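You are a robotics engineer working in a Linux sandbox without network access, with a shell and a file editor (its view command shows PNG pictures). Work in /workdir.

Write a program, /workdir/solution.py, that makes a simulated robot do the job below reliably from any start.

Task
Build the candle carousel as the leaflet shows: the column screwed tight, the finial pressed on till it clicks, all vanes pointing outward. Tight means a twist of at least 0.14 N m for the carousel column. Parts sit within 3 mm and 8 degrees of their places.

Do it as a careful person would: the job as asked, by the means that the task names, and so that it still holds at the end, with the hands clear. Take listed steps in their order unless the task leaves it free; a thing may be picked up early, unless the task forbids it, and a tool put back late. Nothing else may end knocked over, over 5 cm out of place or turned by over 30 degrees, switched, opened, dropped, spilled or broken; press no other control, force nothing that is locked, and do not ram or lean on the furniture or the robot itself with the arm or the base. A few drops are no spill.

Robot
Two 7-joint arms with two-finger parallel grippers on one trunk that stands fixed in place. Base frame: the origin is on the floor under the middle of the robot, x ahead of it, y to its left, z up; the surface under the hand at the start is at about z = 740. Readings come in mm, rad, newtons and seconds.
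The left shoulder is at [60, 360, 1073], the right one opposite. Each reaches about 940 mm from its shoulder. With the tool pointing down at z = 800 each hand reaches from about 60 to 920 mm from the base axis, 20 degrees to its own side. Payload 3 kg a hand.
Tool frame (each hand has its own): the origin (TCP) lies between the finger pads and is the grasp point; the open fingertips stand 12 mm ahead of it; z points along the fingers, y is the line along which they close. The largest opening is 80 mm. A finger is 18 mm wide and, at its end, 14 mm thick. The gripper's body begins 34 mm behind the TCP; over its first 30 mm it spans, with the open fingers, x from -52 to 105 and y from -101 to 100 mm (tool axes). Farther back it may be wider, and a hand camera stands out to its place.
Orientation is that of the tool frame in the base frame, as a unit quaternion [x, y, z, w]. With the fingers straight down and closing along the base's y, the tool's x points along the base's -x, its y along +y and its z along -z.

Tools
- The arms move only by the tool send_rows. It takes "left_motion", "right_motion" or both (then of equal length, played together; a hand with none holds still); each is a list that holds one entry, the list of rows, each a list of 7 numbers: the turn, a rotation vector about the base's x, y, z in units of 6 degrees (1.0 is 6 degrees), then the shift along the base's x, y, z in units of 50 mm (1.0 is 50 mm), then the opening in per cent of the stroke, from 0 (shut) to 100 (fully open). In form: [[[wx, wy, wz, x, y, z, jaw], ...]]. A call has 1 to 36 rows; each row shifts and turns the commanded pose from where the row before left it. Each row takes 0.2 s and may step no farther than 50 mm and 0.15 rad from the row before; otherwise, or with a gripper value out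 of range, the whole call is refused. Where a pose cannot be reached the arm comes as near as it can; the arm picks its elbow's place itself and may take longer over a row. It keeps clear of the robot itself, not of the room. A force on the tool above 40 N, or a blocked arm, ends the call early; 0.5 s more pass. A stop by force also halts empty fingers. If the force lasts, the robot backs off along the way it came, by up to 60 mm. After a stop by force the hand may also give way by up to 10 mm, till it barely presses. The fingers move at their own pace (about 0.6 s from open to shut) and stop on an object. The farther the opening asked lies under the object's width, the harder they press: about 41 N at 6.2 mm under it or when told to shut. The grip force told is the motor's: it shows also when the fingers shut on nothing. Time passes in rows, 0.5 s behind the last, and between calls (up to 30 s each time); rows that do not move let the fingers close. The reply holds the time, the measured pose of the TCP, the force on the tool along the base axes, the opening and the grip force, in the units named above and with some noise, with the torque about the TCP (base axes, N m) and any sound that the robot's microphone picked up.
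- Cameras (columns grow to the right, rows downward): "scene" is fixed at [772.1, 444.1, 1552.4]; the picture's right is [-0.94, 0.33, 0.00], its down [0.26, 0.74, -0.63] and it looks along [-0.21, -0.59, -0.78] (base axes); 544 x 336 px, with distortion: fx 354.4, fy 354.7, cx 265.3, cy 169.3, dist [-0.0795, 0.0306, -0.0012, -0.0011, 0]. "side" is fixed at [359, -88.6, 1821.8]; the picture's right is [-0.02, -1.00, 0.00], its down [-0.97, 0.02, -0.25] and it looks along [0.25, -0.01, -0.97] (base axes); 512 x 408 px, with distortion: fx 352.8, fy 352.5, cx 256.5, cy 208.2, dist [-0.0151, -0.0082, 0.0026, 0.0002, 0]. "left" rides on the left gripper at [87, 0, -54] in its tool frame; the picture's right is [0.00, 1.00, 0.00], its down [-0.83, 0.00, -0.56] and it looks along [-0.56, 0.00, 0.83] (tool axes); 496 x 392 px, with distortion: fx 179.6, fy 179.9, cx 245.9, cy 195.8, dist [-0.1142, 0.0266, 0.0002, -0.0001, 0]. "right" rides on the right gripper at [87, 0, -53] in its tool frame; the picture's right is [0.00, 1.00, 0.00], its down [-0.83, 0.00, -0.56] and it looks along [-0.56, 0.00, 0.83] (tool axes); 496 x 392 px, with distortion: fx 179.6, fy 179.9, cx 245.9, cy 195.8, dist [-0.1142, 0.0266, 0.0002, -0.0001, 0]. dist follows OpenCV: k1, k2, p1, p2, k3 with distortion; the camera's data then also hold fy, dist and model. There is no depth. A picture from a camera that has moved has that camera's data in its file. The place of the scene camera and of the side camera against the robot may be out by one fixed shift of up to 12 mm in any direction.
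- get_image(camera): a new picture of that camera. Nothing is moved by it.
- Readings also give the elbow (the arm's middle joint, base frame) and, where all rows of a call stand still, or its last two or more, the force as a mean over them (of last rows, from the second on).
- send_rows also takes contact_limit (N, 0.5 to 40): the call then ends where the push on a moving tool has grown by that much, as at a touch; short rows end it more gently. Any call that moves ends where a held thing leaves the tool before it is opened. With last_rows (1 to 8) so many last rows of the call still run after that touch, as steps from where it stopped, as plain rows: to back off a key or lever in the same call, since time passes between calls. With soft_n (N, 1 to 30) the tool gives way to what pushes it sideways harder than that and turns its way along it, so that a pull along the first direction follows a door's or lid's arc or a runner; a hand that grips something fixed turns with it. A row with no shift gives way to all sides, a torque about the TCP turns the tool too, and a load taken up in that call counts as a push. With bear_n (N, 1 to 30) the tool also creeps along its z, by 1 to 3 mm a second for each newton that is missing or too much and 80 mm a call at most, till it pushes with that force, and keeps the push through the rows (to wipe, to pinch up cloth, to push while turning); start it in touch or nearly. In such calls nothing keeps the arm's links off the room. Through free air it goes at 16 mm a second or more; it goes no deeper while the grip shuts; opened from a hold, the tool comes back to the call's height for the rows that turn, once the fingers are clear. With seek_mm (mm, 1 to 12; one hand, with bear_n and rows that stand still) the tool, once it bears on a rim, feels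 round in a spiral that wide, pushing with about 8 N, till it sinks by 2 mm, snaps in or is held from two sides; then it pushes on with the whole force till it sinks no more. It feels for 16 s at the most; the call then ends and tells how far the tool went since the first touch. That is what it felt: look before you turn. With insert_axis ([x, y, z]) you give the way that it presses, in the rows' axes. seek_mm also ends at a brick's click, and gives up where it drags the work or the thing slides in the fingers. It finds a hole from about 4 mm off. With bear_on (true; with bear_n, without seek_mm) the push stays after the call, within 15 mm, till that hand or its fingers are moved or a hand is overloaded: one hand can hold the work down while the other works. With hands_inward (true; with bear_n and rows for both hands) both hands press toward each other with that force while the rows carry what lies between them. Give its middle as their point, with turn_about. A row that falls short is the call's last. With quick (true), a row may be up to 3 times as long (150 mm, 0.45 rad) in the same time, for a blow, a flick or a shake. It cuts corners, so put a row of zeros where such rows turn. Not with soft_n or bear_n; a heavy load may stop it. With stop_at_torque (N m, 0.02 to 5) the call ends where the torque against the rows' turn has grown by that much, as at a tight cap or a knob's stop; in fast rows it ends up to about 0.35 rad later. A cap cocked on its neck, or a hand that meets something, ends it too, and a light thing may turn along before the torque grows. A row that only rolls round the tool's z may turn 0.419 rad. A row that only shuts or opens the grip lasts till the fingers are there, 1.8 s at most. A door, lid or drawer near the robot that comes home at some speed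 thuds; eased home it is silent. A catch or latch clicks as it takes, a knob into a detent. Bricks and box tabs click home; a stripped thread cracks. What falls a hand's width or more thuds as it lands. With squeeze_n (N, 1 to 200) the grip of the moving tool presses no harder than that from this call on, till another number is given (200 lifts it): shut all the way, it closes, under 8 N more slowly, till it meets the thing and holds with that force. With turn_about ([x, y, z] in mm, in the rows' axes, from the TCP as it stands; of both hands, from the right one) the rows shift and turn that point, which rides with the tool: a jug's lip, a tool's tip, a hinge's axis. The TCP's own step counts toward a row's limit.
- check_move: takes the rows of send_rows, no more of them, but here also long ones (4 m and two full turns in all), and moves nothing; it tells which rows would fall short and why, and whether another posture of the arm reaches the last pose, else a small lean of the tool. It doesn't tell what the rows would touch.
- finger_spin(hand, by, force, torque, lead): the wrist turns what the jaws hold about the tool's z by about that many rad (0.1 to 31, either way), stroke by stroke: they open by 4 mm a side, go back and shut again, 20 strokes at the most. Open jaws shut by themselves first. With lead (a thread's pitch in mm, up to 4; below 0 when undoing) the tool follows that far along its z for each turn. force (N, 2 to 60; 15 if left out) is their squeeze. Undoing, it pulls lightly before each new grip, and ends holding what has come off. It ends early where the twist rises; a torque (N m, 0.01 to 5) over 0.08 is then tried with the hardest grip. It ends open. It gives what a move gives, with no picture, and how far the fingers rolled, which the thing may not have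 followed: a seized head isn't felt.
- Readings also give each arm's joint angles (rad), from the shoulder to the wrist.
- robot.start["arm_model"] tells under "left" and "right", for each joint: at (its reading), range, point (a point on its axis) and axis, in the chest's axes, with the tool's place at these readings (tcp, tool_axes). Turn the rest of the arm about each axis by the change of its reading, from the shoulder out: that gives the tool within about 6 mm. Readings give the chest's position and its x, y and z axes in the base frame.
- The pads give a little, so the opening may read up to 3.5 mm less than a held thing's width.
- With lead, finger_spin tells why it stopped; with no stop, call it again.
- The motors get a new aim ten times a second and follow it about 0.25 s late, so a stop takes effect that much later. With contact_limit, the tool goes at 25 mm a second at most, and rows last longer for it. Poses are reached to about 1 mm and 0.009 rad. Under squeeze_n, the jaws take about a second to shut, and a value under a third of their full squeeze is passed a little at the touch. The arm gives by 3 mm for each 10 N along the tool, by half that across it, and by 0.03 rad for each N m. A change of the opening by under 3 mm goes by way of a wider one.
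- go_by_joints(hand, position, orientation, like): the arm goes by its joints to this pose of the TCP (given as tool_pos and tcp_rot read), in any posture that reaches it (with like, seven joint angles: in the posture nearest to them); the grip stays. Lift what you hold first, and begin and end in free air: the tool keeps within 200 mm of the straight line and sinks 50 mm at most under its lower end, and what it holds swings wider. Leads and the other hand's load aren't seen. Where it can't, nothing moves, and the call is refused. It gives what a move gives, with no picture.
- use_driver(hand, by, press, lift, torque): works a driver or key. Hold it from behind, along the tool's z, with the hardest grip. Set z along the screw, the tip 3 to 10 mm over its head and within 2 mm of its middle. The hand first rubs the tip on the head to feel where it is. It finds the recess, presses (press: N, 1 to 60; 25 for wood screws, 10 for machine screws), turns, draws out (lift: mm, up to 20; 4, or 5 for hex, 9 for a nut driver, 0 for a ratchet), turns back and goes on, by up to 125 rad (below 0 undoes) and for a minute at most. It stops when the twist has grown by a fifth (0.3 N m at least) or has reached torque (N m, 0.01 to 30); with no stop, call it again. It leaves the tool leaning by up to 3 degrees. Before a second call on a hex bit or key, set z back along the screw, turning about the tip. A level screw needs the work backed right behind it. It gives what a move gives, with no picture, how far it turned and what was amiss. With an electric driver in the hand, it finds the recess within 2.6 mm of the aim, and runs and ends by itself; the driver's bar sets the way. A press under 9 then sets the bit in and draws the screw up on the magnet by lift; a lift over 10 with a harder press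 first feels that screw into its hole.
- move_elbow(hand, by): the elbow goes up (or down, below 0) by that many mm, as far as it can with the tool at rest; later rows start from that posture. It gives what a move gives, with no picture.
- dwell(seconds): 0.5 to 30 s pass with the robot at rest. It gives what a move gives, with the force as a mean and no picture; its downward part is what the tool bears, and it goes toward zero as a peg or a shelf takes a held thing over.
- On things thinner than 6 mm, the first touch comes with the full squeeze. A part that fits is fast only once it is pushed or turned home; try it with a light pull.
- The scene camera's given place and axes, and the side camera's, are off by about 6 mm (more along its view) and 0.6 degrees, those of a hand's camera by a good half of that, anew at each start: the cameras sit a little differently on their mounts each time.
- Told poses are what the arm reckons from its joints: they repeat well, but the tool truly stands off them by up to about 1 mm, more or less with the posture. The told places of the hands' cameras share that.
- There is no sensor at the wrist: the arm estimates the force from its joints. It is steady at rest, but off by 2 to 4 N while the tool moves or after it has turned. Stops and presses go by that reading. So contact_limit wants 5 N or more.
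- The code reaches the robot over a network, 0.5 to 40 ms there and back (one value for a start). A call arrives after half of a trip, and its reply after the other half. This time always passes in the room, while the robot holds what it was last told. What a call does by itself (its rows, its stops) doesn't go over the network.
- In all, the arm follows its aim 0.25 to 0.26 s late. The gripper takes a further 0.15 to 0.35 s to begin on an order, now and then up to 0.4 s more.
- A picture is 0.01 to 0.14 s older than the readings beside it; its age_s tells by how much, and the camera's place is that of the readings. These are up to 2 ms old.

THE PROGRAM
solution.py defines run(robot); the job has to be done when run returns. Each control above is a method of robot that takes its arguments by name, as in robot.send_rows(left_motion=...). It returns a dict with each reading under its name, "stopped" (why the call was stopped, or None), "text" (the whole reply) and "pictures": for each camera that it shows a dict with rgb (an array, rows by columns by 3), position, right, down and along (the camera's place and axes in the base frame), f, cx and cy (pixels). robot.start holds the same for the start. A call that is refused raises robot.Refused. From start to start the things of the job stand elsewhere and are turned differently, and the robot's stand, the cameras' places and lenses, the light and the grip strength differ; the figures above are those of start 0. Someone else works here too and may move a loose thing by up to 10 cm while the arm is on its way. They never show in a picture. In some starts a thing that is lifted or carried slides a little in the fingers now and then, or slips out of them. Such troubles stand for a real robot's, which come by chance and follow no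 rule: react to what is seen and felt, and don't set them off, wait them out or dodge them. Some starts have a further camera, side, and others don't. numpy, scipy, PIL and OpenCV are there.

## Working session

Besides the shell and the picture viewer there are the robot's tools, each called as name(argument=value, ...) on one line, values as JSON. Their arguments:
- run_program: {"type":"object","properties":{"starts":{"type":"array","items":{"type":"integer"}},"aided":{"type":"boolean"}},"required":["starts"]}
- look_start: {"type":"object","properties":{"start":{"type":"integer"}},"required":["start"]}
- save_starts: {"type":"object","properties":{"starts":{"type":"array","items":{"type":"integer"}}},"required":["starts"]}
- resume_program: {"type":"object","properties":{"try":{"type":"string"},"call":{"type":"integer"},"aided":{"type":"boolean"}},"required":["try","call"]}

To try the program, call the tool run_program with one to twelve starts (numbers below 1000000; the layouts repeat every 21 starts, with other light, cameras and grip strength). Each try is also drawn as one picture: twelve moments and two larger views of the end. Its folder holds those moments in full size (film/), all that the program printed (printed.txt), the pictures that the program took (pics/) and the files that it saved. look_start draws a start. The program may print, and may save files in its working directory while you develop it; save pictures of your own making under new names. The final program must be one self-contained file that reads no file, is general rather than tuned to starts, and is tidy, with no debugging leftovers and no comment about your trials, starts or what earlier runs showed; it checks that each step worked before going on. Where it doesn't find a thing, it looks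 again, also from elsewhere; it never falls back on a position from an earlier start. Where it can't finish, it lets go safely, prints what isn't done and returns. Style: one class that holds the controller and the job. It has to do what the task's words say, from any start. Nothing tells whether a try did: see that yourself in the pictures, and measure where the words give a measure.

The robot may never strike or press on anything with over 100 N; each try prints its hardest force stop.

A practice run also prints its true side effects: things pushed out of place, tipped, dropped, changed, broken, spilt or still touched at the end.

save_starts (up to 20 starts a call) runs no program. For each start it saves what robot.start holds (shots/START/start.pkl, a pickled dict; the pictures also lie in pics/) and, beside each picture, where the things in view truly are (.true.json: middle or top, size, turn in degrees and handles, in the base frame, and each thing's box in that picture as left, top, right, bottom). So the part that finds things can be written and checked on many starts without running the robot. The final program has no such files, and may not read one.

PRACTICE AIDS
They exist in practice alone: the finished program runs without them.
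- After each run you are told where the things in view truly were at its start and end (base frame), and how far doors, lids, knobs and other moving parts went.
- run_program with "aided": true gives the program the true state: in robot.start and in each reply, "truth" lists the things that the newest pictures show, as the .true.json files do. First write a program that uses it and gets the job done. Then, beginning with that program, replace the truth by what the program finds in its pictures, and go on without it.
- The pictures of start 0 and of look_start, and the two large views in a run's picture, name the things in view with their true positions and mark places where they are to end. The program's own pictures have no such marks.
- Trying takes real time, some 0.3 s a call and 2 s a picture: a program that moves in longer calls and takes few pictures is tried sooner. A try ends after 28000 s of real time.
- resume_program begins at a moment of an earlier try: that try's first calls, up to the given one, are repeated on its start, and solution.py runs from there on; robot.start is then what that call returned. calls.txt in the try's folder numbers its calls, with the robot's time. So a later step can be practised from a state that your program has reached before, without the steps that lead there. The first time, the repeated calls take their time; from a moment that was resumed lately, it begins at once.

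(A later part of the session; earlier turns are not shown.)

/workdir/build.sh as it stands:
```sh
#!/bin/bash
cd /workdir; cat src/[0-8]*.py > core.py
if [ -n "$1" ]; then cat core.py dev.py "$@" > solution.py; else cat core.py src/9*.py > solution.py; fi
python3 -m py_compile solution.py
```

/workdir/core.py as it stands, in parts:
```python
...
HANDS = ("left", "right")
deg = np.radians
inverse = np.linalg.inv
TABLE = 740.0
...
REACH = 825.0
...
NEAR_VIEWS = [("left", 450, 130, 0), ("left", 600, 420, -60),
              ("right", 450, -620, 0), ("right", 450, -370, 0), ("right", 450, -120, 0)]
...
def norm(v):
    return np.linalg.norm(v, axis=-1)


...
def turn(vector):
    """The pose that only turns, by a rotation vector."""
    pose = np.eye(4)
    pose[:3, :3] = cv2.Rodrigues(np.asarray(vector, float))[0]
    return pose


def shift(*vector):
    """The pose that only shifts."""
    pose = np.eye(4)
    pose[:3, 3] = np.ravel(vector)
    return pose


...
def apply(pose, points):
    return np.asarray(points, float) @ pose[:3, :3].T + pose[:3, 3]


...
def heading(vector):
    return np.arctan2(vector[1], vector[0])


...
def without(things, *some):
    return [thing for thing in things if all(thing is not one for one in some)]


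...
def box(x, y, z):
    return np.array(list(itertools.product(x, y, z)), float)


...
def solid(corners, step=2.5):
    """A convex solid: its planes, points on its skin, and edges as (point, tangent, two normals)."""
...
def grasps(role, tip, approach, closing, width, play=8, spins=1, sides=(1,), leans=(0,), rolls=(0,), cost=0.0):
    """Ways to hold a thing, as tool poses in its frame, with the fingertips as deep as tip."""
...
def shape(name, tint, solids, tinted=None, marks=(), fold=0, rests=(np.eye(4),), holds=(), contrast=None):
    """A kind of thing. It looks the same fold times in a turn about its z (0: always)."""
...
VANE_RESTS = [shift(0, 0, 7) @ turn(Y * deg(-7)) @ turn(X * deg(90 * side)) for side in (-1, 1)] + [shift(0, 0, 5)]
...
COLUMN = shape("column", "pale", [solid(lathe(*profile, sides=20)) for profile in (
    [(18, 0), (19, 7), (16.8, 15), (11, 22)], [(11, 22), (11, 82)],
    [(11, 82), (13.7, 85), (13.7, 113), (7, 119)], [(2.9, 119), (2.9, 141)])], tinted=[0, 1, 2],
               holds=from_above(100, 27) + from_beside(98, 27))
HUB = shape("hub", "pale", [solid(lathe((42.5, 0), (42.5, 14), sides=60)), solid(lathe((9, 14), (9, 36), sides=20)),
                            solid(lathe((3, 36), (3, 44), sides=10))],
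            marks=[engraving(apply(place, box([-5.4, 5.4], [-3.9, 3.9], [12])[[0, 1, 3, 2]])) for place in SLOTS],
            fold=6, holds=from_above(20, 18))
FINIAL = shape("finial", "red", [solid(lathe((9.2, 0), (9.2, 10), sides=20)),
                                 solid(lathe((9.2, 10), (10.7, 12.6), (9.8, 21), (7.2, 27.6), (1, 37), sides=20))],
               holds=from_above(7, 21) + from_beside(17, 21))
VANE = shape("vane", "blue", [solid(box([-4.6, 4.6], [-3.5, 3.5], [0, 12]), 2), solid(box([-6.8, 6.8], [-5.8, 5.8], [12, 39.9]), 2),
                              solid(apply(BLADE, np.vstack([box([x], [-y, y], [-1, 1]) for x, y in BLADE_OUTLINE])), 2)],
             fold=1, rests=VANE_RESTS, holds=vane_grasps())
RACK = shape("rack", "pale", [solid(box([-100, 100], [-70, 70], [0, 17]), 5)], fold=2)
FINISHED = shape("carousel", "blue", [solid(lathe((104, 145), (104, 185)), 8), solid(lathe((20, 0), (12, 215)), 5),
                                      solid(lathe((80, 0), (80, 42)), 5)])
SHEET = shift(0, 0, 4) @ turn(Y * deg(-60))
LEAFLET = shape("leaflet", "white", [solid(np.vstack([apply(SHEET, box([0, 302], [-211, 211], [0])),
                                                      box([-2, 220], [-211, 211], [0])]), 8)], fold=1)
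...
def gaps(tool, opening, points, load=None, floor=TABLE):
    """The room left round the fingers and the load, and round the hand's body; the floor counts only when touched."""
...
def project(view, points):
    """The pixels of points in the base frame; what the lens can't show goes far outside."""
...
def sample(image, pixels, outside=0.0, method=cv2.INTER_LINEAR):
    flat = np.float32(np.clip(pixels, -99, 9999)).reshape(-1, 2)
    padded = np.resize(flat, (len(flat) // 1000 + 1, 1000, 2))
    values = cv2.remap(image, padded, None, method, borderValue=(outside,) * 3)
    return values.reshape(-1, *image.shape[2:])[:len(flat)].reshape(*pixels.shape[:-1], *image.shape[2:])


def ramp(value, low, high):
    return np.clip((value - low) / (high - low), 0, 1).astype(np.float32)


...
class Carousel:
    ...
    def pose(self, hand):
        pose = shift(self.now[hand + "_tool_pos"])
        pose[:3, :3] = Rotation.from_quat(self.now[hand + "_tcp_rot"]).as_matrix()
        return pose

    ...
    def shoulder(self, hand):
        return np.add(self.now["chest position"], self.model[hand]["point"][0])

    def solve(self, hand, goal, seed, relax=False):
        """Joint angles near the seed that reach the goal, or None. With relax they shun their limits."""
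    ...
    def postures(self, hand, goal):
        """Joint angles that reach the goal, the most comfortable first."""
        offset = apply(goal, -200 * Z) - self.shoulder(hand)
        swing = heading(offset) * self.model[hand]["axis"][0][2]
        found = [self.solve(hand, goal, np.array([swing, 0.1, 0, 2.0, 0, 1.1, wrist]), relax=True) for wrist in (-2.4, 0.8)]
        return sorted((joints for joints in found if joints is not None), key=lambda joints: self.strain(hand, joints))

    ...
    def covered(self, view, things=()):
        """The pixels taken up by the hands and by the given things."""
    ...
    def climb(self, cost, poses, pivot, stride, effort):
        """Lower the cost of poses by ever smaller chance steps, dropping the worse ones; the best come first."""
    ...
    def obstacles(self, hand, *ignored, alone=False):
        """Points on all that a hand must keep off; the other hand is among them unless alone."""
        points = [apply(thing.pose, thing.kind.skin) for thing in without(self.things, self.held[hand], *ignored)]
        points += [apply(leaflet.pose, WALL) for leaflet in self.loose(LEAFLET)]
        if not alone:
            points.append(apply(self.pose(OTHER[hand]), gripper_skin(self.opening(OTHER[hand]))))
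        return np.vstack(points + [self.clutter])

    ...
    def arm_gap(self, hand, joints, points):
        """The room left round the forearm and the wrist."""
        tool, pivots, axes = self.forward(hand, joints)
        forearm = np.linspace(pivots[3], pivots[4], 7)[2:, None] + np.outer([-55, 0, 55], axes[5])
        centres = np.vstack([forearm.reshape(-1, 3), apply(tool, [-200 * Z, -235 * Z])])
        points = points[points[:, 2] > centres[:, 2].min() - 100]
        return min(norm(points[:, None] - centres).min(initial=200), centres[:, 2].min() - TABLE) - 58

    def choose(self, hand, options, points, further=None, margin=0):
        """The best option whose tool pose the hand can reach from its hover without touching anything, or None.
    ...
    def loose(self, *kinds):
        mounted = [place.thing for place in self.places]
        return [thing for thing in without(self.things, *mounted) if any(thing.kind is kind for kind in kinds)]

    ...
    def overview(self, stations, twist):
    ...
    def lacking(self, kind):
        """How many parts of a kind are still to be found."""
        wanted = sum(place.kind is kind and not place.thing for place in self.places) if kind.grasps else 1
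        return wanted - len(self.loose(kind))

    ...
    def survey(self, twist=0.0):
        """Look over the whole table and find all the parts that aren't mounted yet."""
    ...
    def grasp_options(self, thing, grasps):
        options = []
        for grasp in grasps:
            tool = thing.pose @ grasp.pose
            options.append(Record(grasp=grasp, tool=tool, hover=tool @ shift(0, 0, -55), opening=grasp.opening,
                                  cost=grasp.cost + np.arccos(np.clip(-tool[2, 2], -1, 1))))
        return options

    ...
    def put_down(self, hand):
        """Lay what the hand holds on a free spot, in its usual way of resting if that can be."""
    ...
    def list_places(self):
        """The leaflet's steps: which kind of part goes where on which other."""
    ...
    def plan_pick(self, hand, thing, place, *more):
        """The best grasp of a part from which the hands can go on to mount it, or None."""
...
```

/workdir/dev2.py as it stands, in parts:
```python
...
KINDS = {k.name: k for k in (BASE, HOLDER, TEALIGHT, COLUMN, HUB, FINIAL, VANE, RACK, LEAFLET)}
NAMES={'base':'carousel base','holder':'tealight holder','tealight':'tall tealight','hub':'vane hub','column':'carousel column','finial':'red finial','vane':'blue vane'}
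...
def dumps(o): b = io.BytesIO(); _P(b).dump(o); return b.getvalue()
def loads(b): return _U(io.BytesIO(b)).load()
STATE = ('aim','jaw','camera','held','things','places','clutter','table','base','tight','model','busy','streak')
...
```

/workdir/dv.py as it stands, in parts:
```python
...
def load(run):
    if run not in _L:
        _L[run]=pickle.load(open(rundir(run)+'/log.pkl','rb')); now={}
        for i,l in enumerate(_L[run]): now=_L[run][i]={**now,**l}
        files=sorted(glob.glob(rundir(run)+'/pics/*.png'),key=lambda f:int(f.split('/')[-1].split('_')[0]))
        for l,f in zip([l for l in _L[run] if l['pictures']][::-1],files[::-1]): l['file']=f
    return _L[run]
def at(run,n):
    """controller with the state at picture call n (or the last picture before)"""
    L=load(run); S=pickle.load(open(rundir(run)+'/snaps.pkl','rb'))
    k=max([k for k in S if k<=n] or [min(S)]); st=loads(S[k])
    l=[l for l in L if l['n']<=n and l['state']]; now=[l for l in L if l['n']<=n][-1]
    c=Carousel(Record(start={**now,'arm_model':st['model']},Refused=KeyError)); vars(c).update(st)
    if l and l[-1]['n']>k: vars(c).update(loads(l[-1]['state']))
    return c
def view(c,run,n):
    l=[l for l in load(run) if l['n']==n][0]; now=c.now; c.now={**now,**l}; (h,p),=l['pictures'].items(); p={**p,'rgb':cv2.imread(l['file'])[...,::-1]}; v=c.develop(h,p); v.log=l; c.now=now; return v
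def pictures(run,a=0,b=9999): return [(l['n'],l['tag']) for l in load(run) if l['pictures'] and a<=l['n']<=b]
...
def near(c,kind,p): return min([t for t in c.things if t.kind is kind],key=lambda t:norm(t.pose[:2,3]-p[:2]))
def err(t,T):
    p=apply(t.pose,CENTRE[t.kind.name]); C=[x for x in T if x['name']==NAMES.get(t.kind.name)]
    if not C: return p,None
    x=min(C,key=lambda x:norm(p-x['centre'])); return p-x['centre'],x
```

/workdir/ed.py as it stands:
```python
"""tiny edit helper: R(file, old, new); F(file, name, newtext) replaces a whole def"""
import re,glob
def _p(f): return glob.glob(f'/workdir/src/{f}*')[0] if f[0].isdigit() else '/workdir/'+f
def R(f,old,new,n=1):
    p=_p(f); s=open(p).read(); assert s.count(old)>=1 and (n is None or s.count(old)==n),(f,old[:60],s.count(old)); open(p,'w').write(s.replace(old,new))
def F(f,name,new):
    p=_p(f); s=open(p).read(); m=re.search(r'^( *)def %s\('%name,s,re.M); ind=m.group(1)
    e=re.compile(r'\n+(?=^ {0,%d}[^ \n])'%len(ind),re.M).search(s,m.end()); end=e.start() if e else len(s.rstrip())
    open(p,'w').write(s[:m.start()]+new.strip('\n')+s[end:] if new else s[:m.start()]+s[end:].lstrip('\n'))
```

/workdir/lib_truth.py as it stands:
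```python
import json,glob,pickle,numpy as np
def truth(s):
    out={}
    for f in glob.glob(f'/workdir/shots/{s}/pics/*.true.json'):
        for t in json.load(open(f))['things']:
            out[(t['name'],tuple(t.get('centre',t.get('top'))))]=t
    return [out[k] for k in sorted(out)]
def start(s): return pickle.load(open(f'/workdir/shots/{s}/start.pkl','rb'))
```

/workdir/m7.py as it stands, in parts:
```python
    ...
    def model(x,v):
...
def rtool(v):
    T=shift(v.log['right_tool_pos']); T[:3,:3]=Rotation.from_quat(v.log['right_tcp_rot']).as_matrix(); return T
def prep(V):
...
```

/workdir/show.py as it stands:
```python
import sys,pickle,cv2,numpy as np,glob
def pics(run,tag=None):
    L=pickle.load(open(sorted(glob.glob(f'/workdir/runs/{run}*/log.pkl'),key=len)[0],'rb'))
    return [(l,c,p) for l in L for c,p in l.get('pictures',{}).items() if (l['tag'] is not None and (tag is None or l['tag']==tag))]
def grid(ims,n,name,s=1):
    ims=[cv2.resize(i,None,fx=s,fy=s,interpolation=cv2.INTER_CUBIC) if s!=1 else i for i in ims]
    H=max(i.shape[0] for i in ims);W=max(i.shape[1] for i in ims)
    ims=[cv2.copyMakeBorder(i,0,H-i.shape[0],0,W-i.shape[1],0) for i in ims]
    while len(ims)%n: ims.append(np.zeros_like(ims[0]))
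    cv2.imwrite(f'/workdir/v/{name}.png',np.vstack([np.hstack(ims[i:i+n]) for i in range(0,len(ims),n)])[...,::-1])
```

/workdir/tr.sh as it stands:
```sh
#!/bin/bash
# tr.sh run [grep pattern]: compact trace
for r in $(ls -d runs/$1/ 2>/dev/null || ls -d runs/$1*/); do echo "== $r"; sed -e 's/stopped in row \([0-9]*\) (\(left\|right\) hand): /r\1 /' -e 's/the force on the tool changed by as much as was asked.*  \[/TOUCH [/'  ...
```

View /workdir/v/a.png

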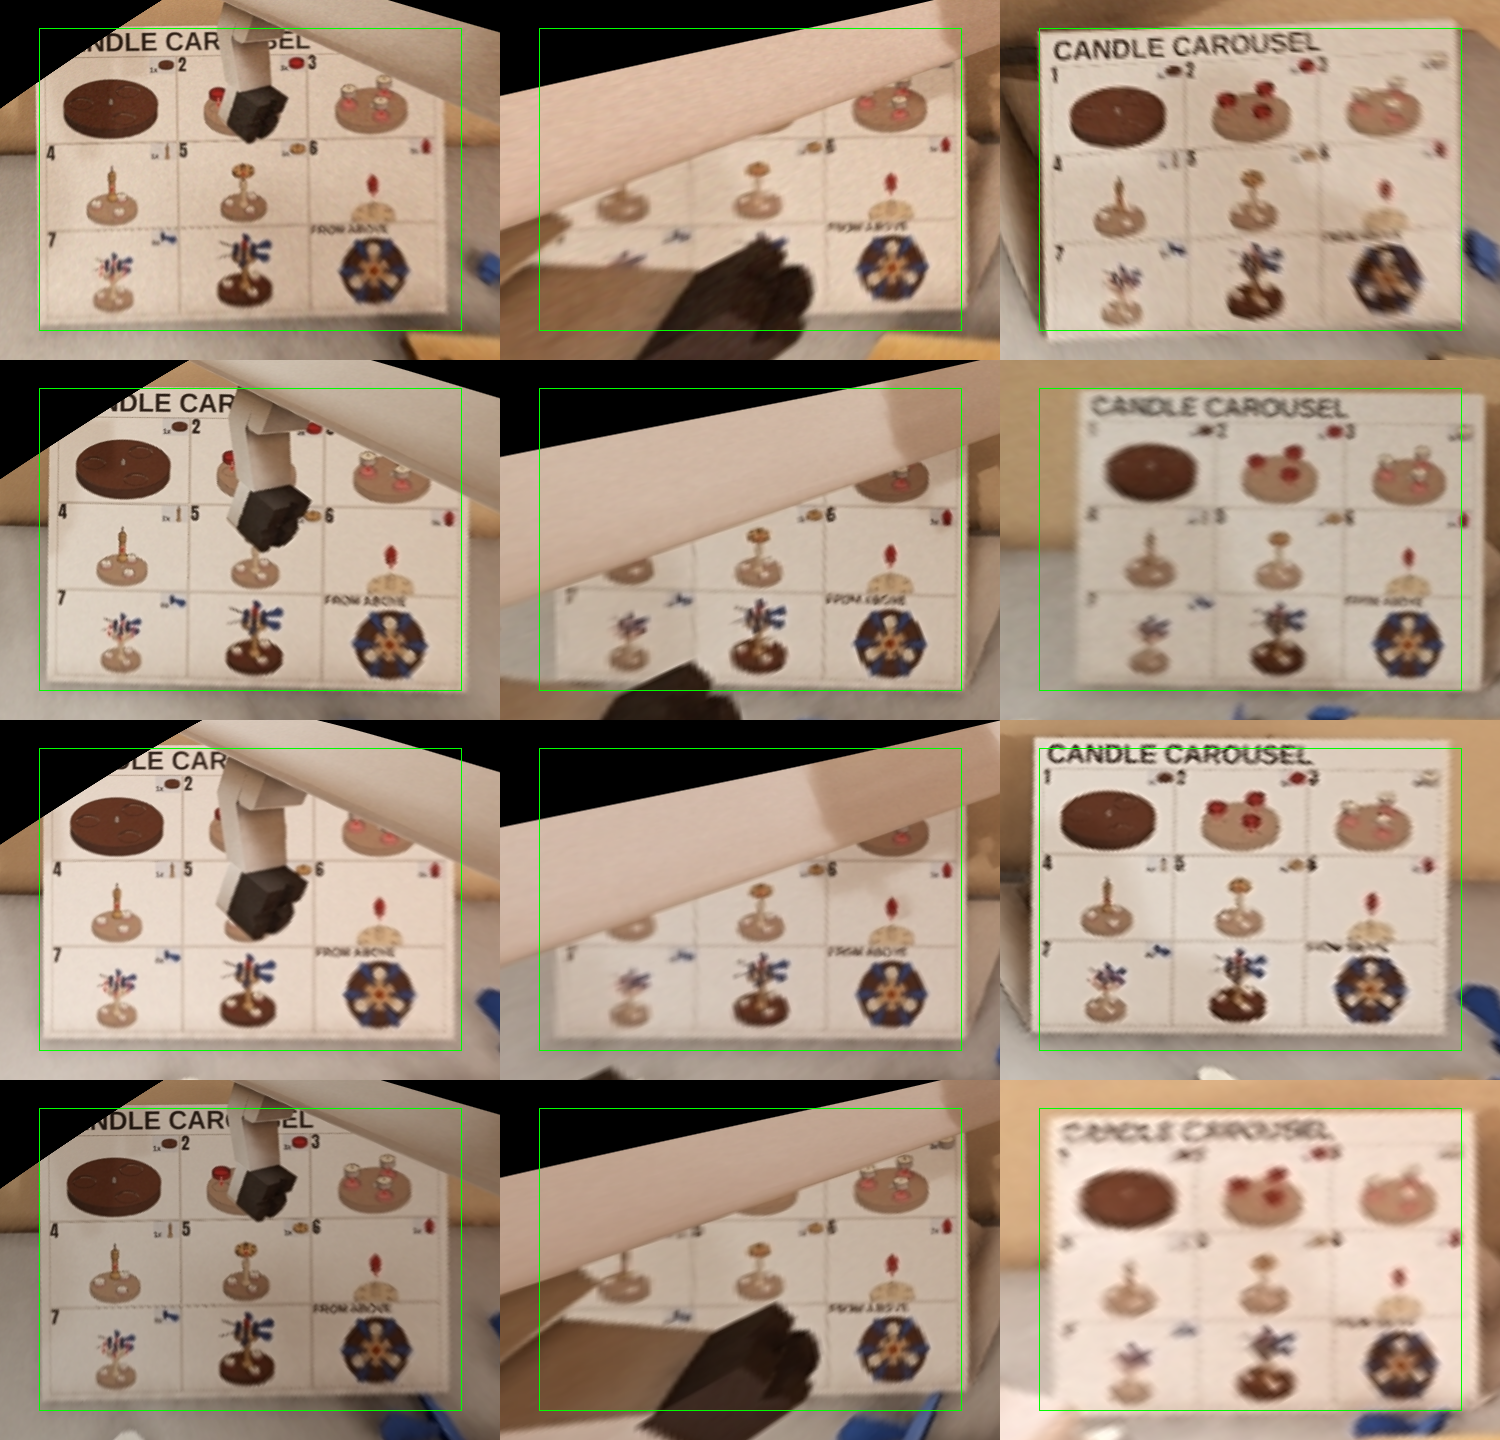

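```bash
cd /workdir && cp -r src bak/src_ctx5 && cat > a.py <<'E'
from dv import *
from scipy.optimize import minimize
PR=np.array([(215,132,31,47,1),(214,0,26,40,.5),(213,-132,25,39,.45),(113,132,16,25,.45),(114,0,16,24,.45),(103,-132,10,23,.25),(26,132,14,20,.45),(57,132,12,20,.5),(29,0,18,28,1),(69,0,14,24,.8),(45,-132,36,36,1),(279,64,10,134,.6)])
def templ(step,soft):
    g=box(np.arange(8,292,step),np.arange(-200,201,step),[0])
    d=(norm((g[:,None,:2]-PR[:,:2])/PR[:,2:4])-1)*PR[:,2:4].min(1)
    return g,(ramp(-d,-soft,soft)*PR[:,4]).max(1)
def score(poses,g,t,views,layers):
    pts=np.einsum("nij,kj->nki",poses[:,:3,:3],g)+poses[:,None,:3,3]
    tot=0
    for v,layer in zip(views,layers):
        light,w=np.moveaxis(sample(layer,project(v,pts)),-1,0)
        w=np.float32(w>.99); n=w.sum(1,keepdims=True)+1e-3
        a,b=(w*(x-np.sum(w*x,1,keepdims=True)/n) for x in (light,t))
        tot=tot-np.sum(a*b,1)/(norm(a)*norm(b)+1)*n[:,0]/len(t)
    return tot
if __name__=='__main__':
  import time
  for s in (0,1,2,4,5,6,7,8,11,12,13,15):
    run=f'021_start{s}'; c=at(run,17); L=c.loose(LEAFLET)[0]
    V=[view(c,run,n) for n,_ in pictures(run,0,17) if _=='survey'][:7]
    layers=[np.dstack([cv2.GaussianBlur(v.rgb.mean(2),(0,0),1.0),np.float32(~c.covered(v))]) for v in V]
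    t0=time.time()
    g,t=templ(18,10)
    poses=np.array([shift(x,y,TABLE)@turn(Z*yaw) for x,y,yaw in box(np.arange(600,1050,18),np.arange(-600,400,18),deg([-8,0,8]))])
    sc=score(poses@SHEET,g,t,V,layers); i=np.argmax(sc); far=norm(poses[:,:3,3]-poses[i,:3,3])>60
    p=c.climb(lambda P:-score(P@SHEET,g,t,V,layers),poses,np.zeros(3),[10,10,0,0,0,.06],1)[0]
    t1=time.time()-t0
    g,t=templ(5,3)
    def P(x): return p@shift(x[0],x[1],x[2])@turn(Z*x[3]/200)@turn(Y*(deg(-60)+x[4]/200))@np.diag([1+x[5]/200,1+x[5]/200,1,1])
    r=minimize(lambda x:-score(P(x)[None],g,t,V,layers)[0],[0,0,4,0,0,0],method='Powell',options=dict(xtol=.05,ftol=1e-5))
    q=P(r.x)
    print(s,'%.2f second %.2f'%(sc[i],sc[far].max()),p[:2,3],'%.1f'%np.degrees(heading(p[:3,0])),'fine %.2f'%-r.fun,q[:3,3],'yaw %.1f lean %.1f scale %.3f'%(np.degrees(heading(q[:3,0])),60-np.degrees(r.x[4]/200),1+r.x[5]/200),'old',L.pose[:2,3],'%.1fs'%t1, 'rack',c.loose(RACK)[0].pose[:2,3],'%.1f'%np.degrees(heading(c.loose(RACK)[0].pose[:3,0])))
E
python3 a.py
```

```text
0 1.75 second 0.90 [ 782.8  -150.92] -0.2 fine 2.01 [ 782.45 -151.97  743.38] yaw 0.2 lean 59.9 scale 1.007 old [ 774.15 -153.61] 2.9s rack [ 690.06 -393.31] -94.1
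1 1.37 second 0.79 [ 836.21 -165.99] 0.3 fine 1.63 [ 835.99 -167.46  742.55] yaw 0.9 lean 60.0 scale 1.012 old [ 832.83 -162.41] 3.0s rack [ 723.05 -384.19] 90.1
2 1.27 second 0.92 [ 883.54 -182.46] 1.3 fine 1.64 [ 881.46 -182.74  743.26] yaw 1.1 lean 58.4 scale 1.007 old [ 871.98 -181.11] 3.0s rack [ 764.96 -427.82] 89.9
4 1.35 second 0.98 [ 884.79 -199.28] -0.5 fine 1.70 [ 883.26 -200.55  742.15] yaw -0.1 lean 60.3 scale 1.011 old [ 761.28 -335.01] 3.1s rack [ 761.27 -445.27] 91.9
5 1.46 second 0.97 [ 834.37 -248.43] -0.1 fine 1.84 [ 833.72 -250.62  742.16] yaw 0.1 lean 59.7 scale 1.001 old [ 822.74 -248.03] 3.0s rack [ 722.5  -484.84] -89.9
6 1.48 second 0.89 [ 832.9  -150.11] 0.6 fine 1.74 [ 832.67 -151.25  743.21] yaw 0.3 lean 59.3 scale 1.010 old [ 822.99 -154.26] 2.9s rack [ 727.67 -398.78] 90.5
7 1.29 second 0.94 [ 835.07 -251.08] -0.5 fine 1.65 [ 833.49 -252.01  740.97] yaw 0.2 lean 59.7 scale 1.012 old [ 824.54 -250.8 ] 2.9s rack [ 709.56 -503.02] 85.4
8 1.02 second 0.79 [ 882.61 -150.74] 0.4 fine 1.33 [ 883.37 -151.33  742.36] yaw 0.6 lean 59.8 scale 1.012 old [ 899.38 -154.13] 2.8s rack [ 772.25 -385.69] -89.9
11 1.71 second 1.05 [ 783.34 -214.19] -0.2 fine 2.20 [ 783.29 -215.23  743.43] yaw -0.0 lean 59.4 scale 1.000 old [ 774.17 -216.08] 3.0s rack [ 672.78 -435.68] -90.0
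12 1.59 second 0.93 [ 865.54 -168.8 ] 0.3 fine 1.86 [ 866.35 -170.4   743.38] yaw 0.1 lean 59.7 scale 1.005 old [854.4 -44.6] 2.9s rack [ 771.74 -385.43] 90.0
13 1.86 second 1.00 [ 782.71 -150.05] 0.2 fine 2.15 [ 783.1  -151.04  742.22] yaw -0.1 lean 60.2 scale 1.010 old [ 774.24 -151.13] 2.7s rack [ 671.78 -385.88] -90.0
15 1.81 second 1.03 [ 777.84 -206.17] 0.6 fine 2.13 [ 780.18 -206.77  742.46] yaw -0.3 lean 59.7 scale 1.015 old [ 774.38 -204.6 ] 2.7s rack [ 683.68 -447.25] -91.9
```

```bash
cd /workdir && cat > e.py <<'E'
from ed import *
R('06','''SHEET = shift(0, 0, 4) @ turn(Y * deg(-60))
LEAFLET = shape("leaflet", "white", [solid(np.vstack([apply(SHEET, box([0, 302], [-211, 211], [0])),
                                                      box([-2, 220], [-211, 211], [0])]), 8)], fold=1)
WALL = box([190], np.arange(-800, 800, 20), np.arange(0, 500, 20))
PRINTS = apply(SHEET, box([29, 116, 214], [-133, 0, 135], [0]))
''','''SHEET = shift(0, 0, 3) @ turn(Y * deg(-60))
LEAFLET = shape("leaflet", "white", [solid(np.vstack([apply(SHEET, box([0, 297], [-210, 210], [0])),
                                                      box([-2, 210], [-210, 210], [0])]), 6)], fold=1)
WALL = box([180], np.arange(-800, 800, 20), np.arange(0, 500, 20))

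# What is printed on the sheet, as ellipses: the middle, the half axes and the darkness.
PRINTS = np.array([(281, 64, 10, 135, 0.6), (217, 132, 31, 47, 1), (216, -1, 26, 40, 0.5), (215, -134, 25, 39, 0.45),
                   (114, 132, 16, 25, 0.45), (115, -1, 16, 24, 0.45), (104, -134, 10, 23, 0.25),
                   (57, 132, 12, 20, 0.5), (26, 132, 14, 20, 0.45), (69, -1, 14, 24, 0.8), (29, -1, 18, 28, 1),
                   (45, -134, 36, 36, 1)])
''')
F('20','find_leaflet','''
    def find_leaflet(self, views):
        """Find the standing leaflet by what is printed on it."""
        layers = [np.dstack([cv2.GaussianBlur(view.rgb.mean(2), (0, 0), 1), np.float32(~self.covered(view))])
                  for view in views]

        def cost(poses, step):
            spots = box(np.arange(8, 292, step), np.arange(-200, 201, step), [0])
            depth = (1 - norm((spots[:, None, :2] - PRINTS[:, :2]) / PRINTS[:, 2:4])) * PRINTS[:, 2:4].min(1)
            darkness = np.max(ramp(depth, -step / 2, step / 2) * PRINTS[:, 4], 1)
            points = np.einsum("nij,kj->nki", poses[:, :3, :3], apply(SHEET, spots)) + poses[:, None, :3, 3]
            total = 0
            for view, layer in zip(views, layers):
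                light, seen = np.moveaxis(sample(layer, project(view, points)), -1, 0)
                count = seen.sum(1, keepdims=True) + 1e-3
                one, other = (seen * (x - np.sum(seen * x, 1, keepdims=True) / count) for x in (light, darkness))
                total = total + np.sum(one * other, 1) / (norm(one) * norm(other) + 1) * seen.mean(1)
            return total

        poses = np.array([shift(x, y, TABLE) @ turn(Z * yaw) for x, y, yaw in
                          box(np.arange(600, 1050, 18), np.arange(-600, 300, 18), deg([-8, 0, 8]))])
        poses = poses[np.argsort(cost(poses, 18))[:20]]
        pose = self.climb(lambda trials: cost(trials, 9), poses, np.zeros(3), [10, 10, 0, 0, 0, 0.06], 1)[0]
        return Record(kind=LEAFLET, pose=pose, score=1.0)
''')
R('40','''        views = self.overview(NEAR_VIEWS, twist)
        self.things = without(self.things, *self.loose(LEAFLET)) + [self.find_leaflet(views)]
        views += self.overview(FAR_VIEWS, twist)
''','''        views = self.overview(twist)
        self.things = without(self.things, *self.loose(LEAFLET)) + [self.find_leaflet(views)]
''')
R('40','''    def overview(self, stations, twist):
        views = []
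        for hand, x, y, yaw in stations:''','''    def overview(self, twist):
        views = []
        for hand, x, y, yaw in STATIONS:''')
R('02','''NEAR_VIEWS = [("left", 450, 130, 0), ("left", 600, 420, -60),
              ("right", 450, -620, 0), ("right", 450, -370, 0), ("right", 450, -120, 0)]
FAR_VIEWS = [("right", 680, -60, -60), ("right", 700, -560, 45)]
''','''STATIONS = [("left", 450, 130, 0), ("left", 600, 420, -60), ("right", 450, -620, 0), ("right", 450, -370, 0),
            ("right", 450, -120, 0), ("right", 680, -60, -60), ("right", 700, -560, 45)]
''')
E
python3 e.py && ./build.sh && cat > sv.py <<'E'
"""re-run the survey offline on a run's logged pictures; caches the state"""
from dv import *
import os,time
def resurvey(run,fresh=False):
    f=f'/workdir/cache/{run}.pkl'; os.makedirs('/workdir/cache',exist_ok=True)
    P=[n for n,t in pictures(run) if t=='survey'][:7]; c=at(run,P[-1])
    if os.path.exists(f) and not fresh: vars(c).update(loads(open(f,'rb').read())); return c
    c.camera=loads([l for l in load(run) if l['n']==P[0]][0]['state'])['camera']
    c.things=[];c.places=[];c.base.thing=None;c.list_places(); c.clutter=np.zeros((0,3))
    V=[view(c,run,n) for n in P]; c.overview=lambda t:V; c.survey(); del c.overview
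    open(f,'wb').write(dumps({k:getattr(c,k) for k in STATE})); return c
def survey_views(c,run): return [view(c,run,n) for n in [n for n,t in pictures(run) if t=='survey'][:7]]
if __name__=='__main__':
    for run in sys.argv[1:]:
        t0=time.time(); c=resurvey(run,True); T=truth(int(run.split('start')[1])%21)
        print(run,'%.0fs'%(time.time()-t0),'leaflet',c.loose(LEAFLET)[0].pose[:2,3],'lack',{k.name:c.lacking(k) for k in KINDS.values() if c.lacking(k)})
        for t in c.things:
            if t.kind.name in NAMES:
                e,x=err(t,T)
                if norm(e)>3.5 or t.score<.7: print('   ',t.kind.name,apply(t.pose,t.kind.middle).round(),'%.2f'%t.score,'T'*t.tumbled,e)
E
(python3 sv.py 021_start{0,1,2,4,5,6} > o1.txt &  python3 sv.py 021_start{7,8,11,12,13,15} > o2.txt; wait); cat o1.txt o2.txt
```

```text
021_start0 20s leaflet [ 781.45 -152.38] lack {}
021_start1 13s leaflet [ 833.92 -168.11] lack {}
021_start2 20s leaflet [ 878.76 -181.37] lack {}
021_start4 15s leaflet [ 882.34 -202.11] lack {}
021_start5 15s leaflet [ 832.27 -249.19] lack {}
    column [ 544. -677.  799.] 0.69  [ 0.78  0.21 -0.64]
    vane [ 647. -507.  751.] 0.59  [  3.56  -2.91 -15.28]
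021_start6 18s leaflet [ 831.38 -149.46] lack {}
    vane [ 717. -522.  751.] 0.59  [  0.97   0.63 -10.28]
021_start7 22s leaflet [ 831.55 -253.17] lack {}
    column [ 361. -468.  799.] 0.68  [-0.01 -0.45 -0.69]
021_start8 17s leaflet [ 884.65 -151.36] lack {}
021_start11 21s leaflet [ 782.76 -217.46] lack {}
    vane [ 609. -559.  751.] 0.63  [  3.46  -0.77 -10.24]
021_start12 14s leaflet [ 866.28 -168.26] lack {}
021_start13 14s leaflet [ 783.87 -152.72] lack {}
021_start15 17s leaflet [ 780.59 -205.51] lack {}
    vane [ 750. -519.  751.] 0.50  [ -2.85   6.08 -16.27]
```

```bash
cd /workdir && cat > g.py <<'E'
from sv import *
for run in sys.argv[1:]:
    c=resurvey(run); fin=apply(c.base.thing.pose,FINISHED.skin); print(run,'base',c.base.thing.pose[:2,3].round())
    c.things=without(c.things,*c.loose(COLUMN,HUB,FINIAL)) if 'late' in os.environ else c.things
    for t in c.loose(VANE):
        t0=time.time(); p=c.plan_pick('right',t,None,fin)
        if not p:
            p=c.plan_pick('right',t,None); l=c.plan_pick('left',t,None)
            o=[c.choose(h,c.grasp_options(t,t.kind.grasps),c.obstacles(h,alone=True)) for h in HANDS[::-1]]
            print('   ',apply(t.pose,t.kind.middle).round(),'%.2f'%t.score,'T'*t.tumbled,'x',t.pose[:3,0],'z',t.pose[:3,2],[x and (x.grasp.family[:5],round(x.total,1)) for x in [p,l]+o],'%.1fs'%(time.time()-t0))
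E
(python3 g.py 021_start{0,1,2,4,5,6} > o1.txt &  python3 g.py 021_start{7,8,11,12,13,15} > o2.txt; wait); cat o1.txt o2.txt | sed 's/np.float64//g'
```

```text
021_start0 base [ 586. -151.]
    [686.  -1. 751.] 0.91  x [ 0.94 -0.33  0.12] z [0.33 0.94 0.  ] [(('ends', 0, 1, 0, 0), (1.8)), None, (('ends', 0, -1, 0, 0), (0.2)), (('ends', 0, 1, 0, 0), (0.5))] 1.3s
    [ 714. -210.  751.] 0.93  x [0.35 0.93 0.12] z [-0.93  0.36  0.  ] [(('ends', 1, -1, 32, 0), (7.1)), None, (('ends', 0, -1, 20, 0), (2.7)), None] 5.6s
    [ 643. -346.  765.] 0.88  x [-0.07 -1.   -0.  ] z [ 0. -0.  1.] [(('top', 0.0, 1, 0, 0), (0.3)), None, (('top', 0.0, 1, 0, 0), (0.9)), (('neck', 2, 1, -45, -15), (10.3))] 4.9s
    [ 657. -488.  768.] 0.84 T x [-0.1   0.77  0.63] z [-0.99 -0.14  0.01] [None, None, None, None] 13.1s
021_start1 base [ 637. -150.]
    [ 771. -256.  751.] 0.87  x [-0.99  0.04  0.12] z [ 0.04  1.   -0.  ] [None, None, None, None] 8.3s
    [ 774. -191.  751.] 0.92  x [0.77 0.63 0.12] z [-0.63  0.78  0.  ] [(('ends', 1, 1, 10, 0), (4.2)), None, (('neck', 2, -1, 0, 0), (3.4)), None] 3.7s
    [ 612. -429.  751.] 0.88  x [-0.26  0.96  0.12] z [-0.96 -0.26  0.  ] [None, None, (('tenon', 2, 1, 0, 0), (2.6)), None] 2.7s
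021_start2 base [ 653. -206.]
    [ 559. -531.  751.] 0.92  x [ 0.99 -0.05  0.12] z [0.05 1.   0.  ] [None, None, (('ends', 0, -1, 0, 0), (1.8)), None] 2.7s
    [ 898. -457.  751.] 0.85  x [ 0.97 -0.2   0.12] z [0.2  0.98 0.  ] [None, None, None, None] 4.1s
    [ 481. -266.  751.] 0.91  x [-0.84 -0.53  0.12] z [ 0.53 -0.85  0.  ] [(('ends', 0, 1, 0, 0), (1.5)), None, (('ends', 0, -1, 0, 0), (-0.1)), (('ends', 0, -1, 0, 0), (0.3))] 1.6s
021_start4 base [ 686. -201.]
    [ 827. -336.  751.] 0.74  x [ 0.84 -0.53  0.12] z [ 0.54  0.84 -0.  ] [None, None, (('neck', 2, 1, 20, 0), (5.8)), None] 3.9s
    [ 927. -472.  751.] 0.83  x [ 0.92 -0.36  0.12] z [0.37 0.93 0.  ] [None, None, None, None] 2.9s
021_start5 base [ 639. -268.]
    [ 776. -335.  751.] 0.85  x [0.54 0.83 0.12] z [-0.84  0.55 -0.  ] [None, None, (('neck', 2, 1, 0, 0), (3.1)), None] 2.0s
    [ 874. -586.  751.] 0.75  x [-0.68 -0.72  0.12] z [ 0.73 -0.69 -0.  ] [None, None, None, None] 1.8s
021_start6 base [ 575. -138.]
    [767. -69. 751.] 0.85  x [ 0.28 -0.95  0.12] z [0.96 0.28 0.  ] [None, None, (('tenon', 2, -1, 0, 0), (2.6)), (('tenon', 2, -1, 0, 0), (3.1))] 1.5s
    [ 567. -618.  751.] 0.80  x [-0.99  0.01  0.12] z [-0.01 -1.   -0.  ] [None, None, (('neck', 2, 1, 0, 0), (2.8)), None] 1.6s
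    [ 780. -431.  756.] 0.84 T x [-0.94  0.34  0.01] z [-0.21 -0.62  0.76] [None, None, (('neck', 2, 1, -32, 0), (5.0)), None] 2.7s
021_start7 base [ 632. -201.]
    [ 367. -378.  751.] 0.76  x [-0.63  0.77  0.12] z [-0.77 -0.63  0.  ] [None, None, (('ends', 0, 1, 20, 0), (3.6)), (('ends', 0, -1, -20, 0), (2.9))] 3.3s
    [ 738. -385.  748.] 0.76 T x [-0.96  0.2  -0.19] z [-0.27 -0.77  0.57] [None, None, (('neck', 2, 1, -20, 0), (5.3)), None] 4.5s
021_start8 base [774. -53.]
    [ 653. -167.  751.] 0.80  x [-0.07 -0.99  0.12] z [ 1.   -0.07 -0.  ] [(('ends', 0, 1, 10, 0), (2.0)), None, (('ends', 0, -1, 0, 0), (-0.7)), (('ends', 0, 1, 0, 0), (0.1))] 1.6s
    [ 924. -498.  751.] 0.77  x [ 0.62 -0.77  0.12] z [0.78 0.63 0.  ] [None, None, (('tenon', 2, 1, 32, 0), (7.2)), None] 1.8s
    [ 813. -476.  757.] 0.94 T x [0.69 0.72 0.03] z [-0.52  0.47  0.72] [None, None, (('ends', 0, 1, -10, 30), (4.4)), None] 1.6s
021_start11 base [ 594. -189.]
    [ 753. -242.  751.] 0.79  x [ 0.27 -0.95  0.12] z [0.96 0.28 0.  ] [None, None, (('tenon', 2, -1, 0, 0), (2.9)), None] 3.1s
    [ 747. -329.  757.] 0.90 T x [-0.19  0.98  0.03] z [-0.64 -0.14  0.75] [None, None, (('neck', 2, 1, -45, 0), (6.1)), None] 4.1s
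021_start12 base [ 652. -124.]
    [ 814. -135.  751.] 0.78  x [-0.63 -0.77  0.12] z [ 0.77 -0.64  0.  ] [None, None, (('tenon', 2, 1, 32, 0), (5.3)), None] 3.6s
    [ 919. -495.  751.] 0.75  x [-0.58 -0.81  0.12] z [ 0.81 -0.58 -0.  ] [None, None, None, None] 1.3s
    [ 661. -540.  751.] 0.83  x [ 0.66 -0.74  0.12] z [0.75 0.66 0.  ] [None, None, (('ends', 0, -1, -10, 0), (0.8)), None] 2.2s
021_start13 base [ 575. -146.]
    [ 761. -302.  751.] 0.79  x [-0.03  0.99  0.12] z [-1.   -0.03  0.  ] [None, None, None, None] 9.8s
    [ 604. -270.  751.] 0.82  x [ 0.99 -0.02  0.12] z [0.02 1.   0.  ] [None, None, (('neck', 2, -1, 0, 0), (3.1)), (('neck', 2, 1, 0, 0), (5.1))] 5.0s
    [ 819. -474.  751.] 0.85  x [ 0.87 -0.47  0.12] z [0.47 0.88 0.  ] [None, None, (('tenon', 2, -1, 0, 0), (2.3)), None] 1.0s
021_start15 base [ 607. -179.]
    [ 600. -530.  751.] 0.85  x [-0.14  0.98  0.12] z [-0.99 -0.15 -0.  ] [None, None, (('neck', 2, 1, 0, 0), (2.9)), None] 2.5s
```

```bash
cd /workdir && cat > a.py <<'E'
from sv import *
from collections import Counter
cases={0:(657,-488),1:(771,-256),2:(898,-457),4:(927,-472),5:(874,-586),12:(919,-495),13:(761,-302),8:(924,-498)}
def sloppy():
    found=[]
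    for rest in VANE_RESTS[:2]:
        down=-rest[2,:3]
        for role,middle,closing,twists in (('ends',20*Z,Z,(0,-15,15)),('neck',40*Z,X,(0,-15,15,-30,30)),('tenon',3*Z,X,(0,-15,15,-30,30)),('tenon',8*Z,X,(0,)),('blade',24*Z+25*X,Z,(0,-20,20)),('blade',24*Z+52*X,Z,(0,-20,20))):
            for tw in twists:
                cl=apply(turn(down*deg(tw)),closing)
                for g in grasps(role,middle+4*down,down,cl,0,0,sides=(1,-1),leans=(0,-15,15,-30,30,-42,42,-52,52),rolls=(0,-14,14),cost=abs(tw)/10):
                    L=apply(inverse(g.pose),VANE.skin); slab=L[(np.abs(L[:,0])<10.5)&(L[:,2]<13)]
                    if len(slab)<5: continue
                    lo,hi=slab[:,1].min(),slab[:,1].max()
                    g.pose=g.pose@shift(0,(lo+hi)/2,0); g.width=hi-lo; g.opening=g.width+7; g.tw=tw
                    found.append(g)
    return found
G=sloppy(); print(len(G))
for s,p in cases.items():
    c=resurvey(f'021_start{s}'); t=near(c,VANE,np.array(p)); pts=c.obstacles('right',alone=True); pts=pts[norm(pts-t.pose[:3,3])<450]
    why=Counter(); ok=[]
    for o in c.grasp_options(t,G):
        if max(norm(apply(pose,-207*Z)-c.shoulder('right')) for pose in (o.tool,o.hover))>REACH: why['reach']+=1; continue
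        if min(gaps(o.tool,o.opening,pts[:0]))<0: why['table']+=1; continue
        f,b=np.min([gaps(q,o.opening,pts) for q in np.linspace(o.tool,o.hover,3)],0)
        if f<0: why['fingers']+=1; continue
        if b<0: why['body']+=1; continue
        J=c.postures('right',o.tool)
        if not J: why['ik']+=1; continue
        if c.solve('right',o.hover,J[0]) is None: why['ik2']+=1; continue
        if c.arm_gap('right',J[0],pts)<0: why['arm']+=1; continue
        ok.append((round(o.grasp.cost,1),o.grasp.role,o.grasp.tw,o.grasp.family[2:5],round(o.grasp.width),round(f),round(b)))
    print(s,dict(why),len(ok),sorted(ok)[:4])
E
python3 a.py
```

```text
2160
0 {'table': 1548, 'fingers': 35, 'reach': 400, 'body': 26, 'ik2': 2, 'arm': 1} 148 [(0.0, 'blade', 0, (-1, 0, 0), 10, 1, 12), (0.0, 'blade', 0, (-1, 0, 0), 13, 1, 15), (0.0, 'blade', 0, (1, 0, 0), 13, 1, 15), (1.0, 'blade', 0, (-1, -15, 0), 10, 1, 17)]
1 {'fingers': 92, 'table': 699, 'reach': 1240, 'body': 99, 'ik2': 1, 'ik': 1} 28 [(0.0, 'blade', 0, (1, 0, 0), 10, 2, 3), (1.0, 'blade', 0, (-1, 15, 0), 10, 3, 10), (1.0, 'blade', 0, (1, -15, 0), 10, 3, 4), (1.4, 'blade', 0, (1, 0, 14), 20, 2, 2)]
2 {'body': 69, 'table': 338, 'reach': 1722, 'ik': 14, 'fingers': 3} 14 [(1.0, 'ends', 0, (1, -15, 0), 40, 3, 1), (2.5, 'tenon', 15, (-1, -15, 0), 16, 2, 5), (2.5, 'tenon', 15, (1, 15, 0), 16, 2, 1), (3.0, 'blade', -20, (-1, 15, 0), 16, 2, 5)]
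4 {'reach': 1850, 'fingers': 17, 'table': 260, 'body': 32, 'ik': 1} 0 []
5 {'reach': 1750, 'table': 333, 'body': 36, 'ik': 23} 18 [(1.4, 'blade', 0, (-1, 0, 14), 9, 2, 7), (2.4, 'blade', 0, (-1, -15, 14), 9, 2, 3), (2.4, 'blade', 0, (1, 15, -14), 9, 2, 3), (2.5, 'tenon', -15, (-1, -15, 0), 76, 3, 1)]
12 {'reach': 1882, 'table': 233, 'body': 25, 'ik': 17, 'arm': 1} 2 [(4.8, 'blade', 20, (1, 42, 0), 16, 2, 5), (5.0, 'tenon', -30, (1, 30, 0), 70, 2, 2)]
13 {'fingers': 220, 'table': 869, 'reach': 1046, 'body': 25} 0 []
8 {'reach': 1852, 'body': 26, 'table': 262, 'ik': 17} 3 [(2.0, 'tenon', 0, (1, 30, 0), 14, 3, 4), (4.0, 'tenon', 30, (1, 15, 0), 21, 2, 10), (4.8, 'blade', -20, (-1, 42, 0), 16, 2, 2)]
```

```bash
cd /workdir && ./tr.sh 021_start15 | tail -32 | cut -c1-150; tail -22 runs/021_start15/calls.txt | cut -c1-330; grep -c -i refus runs/021*/calls.txt
```

```text
 359 448 locate base 1 0.81/0.81 moved [-0.1 -0.1 -0. ] err [-0.3 -0.4 -0.6] tilt 0/0
 360 448 settled [-0.4 0.2 0. ]
 363 453 rolled 0.3 z 874.3 -2.2 F 8.3 tz -0.15 [(758.0, -76.0), (835.0, -73.0)]
 364 453 locate base 1 0.88/0.88 moved [-0.2 -0. 0. ] err [-0.5 -0.4 -0.6] tilt 0/0
 365 454 confirm right column
 370 457 locate base 2 0.84/0.85 moved [-0. -0.3 -0.1] err [0.5 -0.7 -0.6] tilt 0/0
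 370 457 locate column 2 0.83/0.82 moved [-0.2 -0.5 -2.6] err [0.8 -0.7 -2.4] tilt 0/0
 370 457 mount hub
 370 457 take right hub[336 -462 761] ('top', 0.0, 1, 7, 0)2.3
 374 471 locate hub 1 0.85/0.85 moved [-0.9 0.2 0. ] err [-0.2 -0.2 -0.7] tilt 0/0
 378 475 locate hub 2 0.80/0.74 moved [0. 0.2 0. ] err [-0.2 -0. -0.6] tilt 0/0
 380 479 insert right hub
 382 484 SETBACK the right hand has no clear way
 383 487 put_down right
 383 487 SETBACK the right hand has no clear way
 384 491 put_down right
 384 491 SETBACK the right hand has no clear way
 385 497 put_down right
 385 497 SETBACK the right hand has no clear way
 386 502 put_down right
 386 502 SETBACK the right hand has no clear way
 387 507 put_down right
 387 507 SETBACK the right hand has no clear way
 388 511 put_down right
 388 511 SETBACK the right hand has no clear way
 389 515 put_down right
 389 515 SETBACK the right hand has no clear way
 390 519 put_down right
 393 526 SETBACK the right hand has no clear way
 394 526 put_down right
 394 526 SETBACK the right hand has no clear way
 394 526 end, wall 889
373 470.9 s go_by_joints
374 470.9 s get_image
375 471.8 s send_rows
376 474.1 s send_rows
377 475.2 s send_rows
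378 475.2 s get_image
379 476.9 s send_rows
380 479.1 s send_rows
381 482.0 s go_by_joints
382 484.2 s go_by_joints
383 486.8 s send_rows
384 491.4 s send_rows
385 497.2 s send_rows
386 502.2 s send_rows
387 506.9 s send_rows
388 510.7 s send_rows
389 514.6 s send_rows
390 518.6 s send_rows
391 521.3 s go_by_joints
392 522.6 s go_by_joints
393 525.6 s go_by_joints
394 526.5 s send_rows
runs/021_start0/calls.txt:0
runs/021_start1/calls.txt:0
runs/021_start11/calls.txt:0
runs/021_start12/calls.txt:0
runs/021_start13/calls.txt:0
runs/021_start15/calls.txt:0
runs/021_start2/calls.txt:0
runs/021_start4/calls.txt:0
runs/021_start5/calls.txt:0
runs/021_start6/calls.txt:0
runs/021_start7/calls.txt:0
runs/021_start8/calls.txt:0
```

```bash
cd /workdir && cat > a.py <<'E'
from dv import *
run='021_start15'; L=load(run)
for l in L[378:394]:
    print(l['n'],l['control'],np.round(l['right_tool_pos']),np.round(l['right_joint angles'],2),np.round(l['left_tool_pos']), l['args'].get('like') and np.round(l['args']['like'],2))
c=at(run,384); c.aim['right']=c.pose('right')
t=c.loose(HUB)[0]; c.held['right']=t; t.hold=inverse(t.pose)@at(run,378).pose('right'); t.pose=c.pose('right')@inverse(t.hold); t.grasp=Record(width=18)
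print(c.model['right']['range'])
def sw(h,g,j): print('   swing',g[:3,3],j); return False
c.swing=sw
try: c.put_down('right')
except RuntimeError as e: print(e)
E
python3 a.py
```

```text
379 send_rows [ 335. -461.  773.] [-0.02  0.33 -0.04  2.66  2.29 -0.1   1.6 ] [ 401.  499. 1080.] None
380 send_rows [ 335. -461.  797.] [-0.34  0.26  0.26  2.67  2.28 -0.2   1.58] [ 401.  499. 1080.] None
381 go_by_joints [ 334. -461.  815.] [-0.56  0.22  0.46  2.66  2.38 -0.26  1.43] [ 401.  499. 1080.] [-0.59  0.22  0.49  2.66  2.36 -0.26  1.45]
382 go_by_joints [ 335. -462.  855.] [-0.9   0.13  0.71  2.61  2.7  -0.37  1.04] [ 401.  499. 1080.] [-0.96  0.13  0.78  2.62  2.66 -0.37  1.08]
383 send_rows [ 335. -462.  870.] [-0.97  0.08  0.75  2.6   2.82 -0.4   0.88] [ 401.  499. 1080.] None
384 send_rows [ 335. -462.  885.] [-1.32  0.05  1.09  2.59  2.88 -0.44  0.81] [ 401.  499. 1080.] None
385 send_rows [ 335. -463.  900.] [-2.04  0.08  1.82  2.59  2.83 -0.49  0.86] [ 401.  499. 1080.] None
386 send_rows [ 335. -462.  915.] [-2.16  0.16  1.98  2.59  2.72 -0.55  0.99] [ 401.  499. 1080.] None
387 send_rows [ 334. -462.  929.] [-2.61  0.12  2.38  2.57  2.86 -0.57  0.82] [ 401.  499. 1080.] None
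388 send_rows [ 334. -462.  929.] [-2.6   0.12  2.38  2.57  2.86 -0.57  0.82] [ 401.  499. 1080.] None
389 send_rows [ 334. -462.  930.] [-2.61  0.14  2.4   2.58  2.83 -0.57  0.85] [ 401.  499. 1080.] None
390 send_rows [ 334. -462.  932.] [-2.69  0.13  2.47  2.58  2.86 -0.57  0.82] [ 400.  499. 1081.] None
391 go_by_joints [ 434. -474.  952.] [-2.18  0.2   2.11  2.51  2.41 -0.42  0.69] [ 400.  499. 1081.] [-2.25  0.17  2.16  2.5   2.48 -0.4   0.61]
392 go_by_joints [ 536. -431.  980.] [-1.81  0.21  1.86  2.42  2.12 -0.22  0.39] [ 400.  499. 1081.] [-1.8   0.21  1.85  2.42  2.11 -0.22  0.4 ]
393 go_by_joints [ 536. -431. 1015.] [-1.83  0.36  1.93  2.37  2.11 -0.39  0.34] [ 400.  499. 1080.] [-1.83  0.36  1.93  2.37  2.11 -0.39  0.33]
394 send_rows [ 536. -431. 1030.] [-1.83  0.41  1.95  2.35  2.12 -0.45  0.31] [ 400.  499. 1080.] None
[[-2.86234, 2.86234], [-1.72788, 1.72788], [-2.86234, 2.86234], [0.10472, 3.03687], [-2.86234, 2.86234], [-0.57596, 3.12414], [-3.64774, 2.07694]]
   swing [ 460.37   91.01 1020.37] [ 0.83  0.22  0.05  1.92 -0.16  1.02 -1.39]
   swing [ 460.37   91.01 1020.37] [ 0.83  0.22  0.05  1.92 -0.16  1.02 -1.39]
   swing [460.37  91.01 950.37] [ 0.84  0.31  0.04  1.98 -0.18  0.87 -1.37]
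the right hand has no clear way
```

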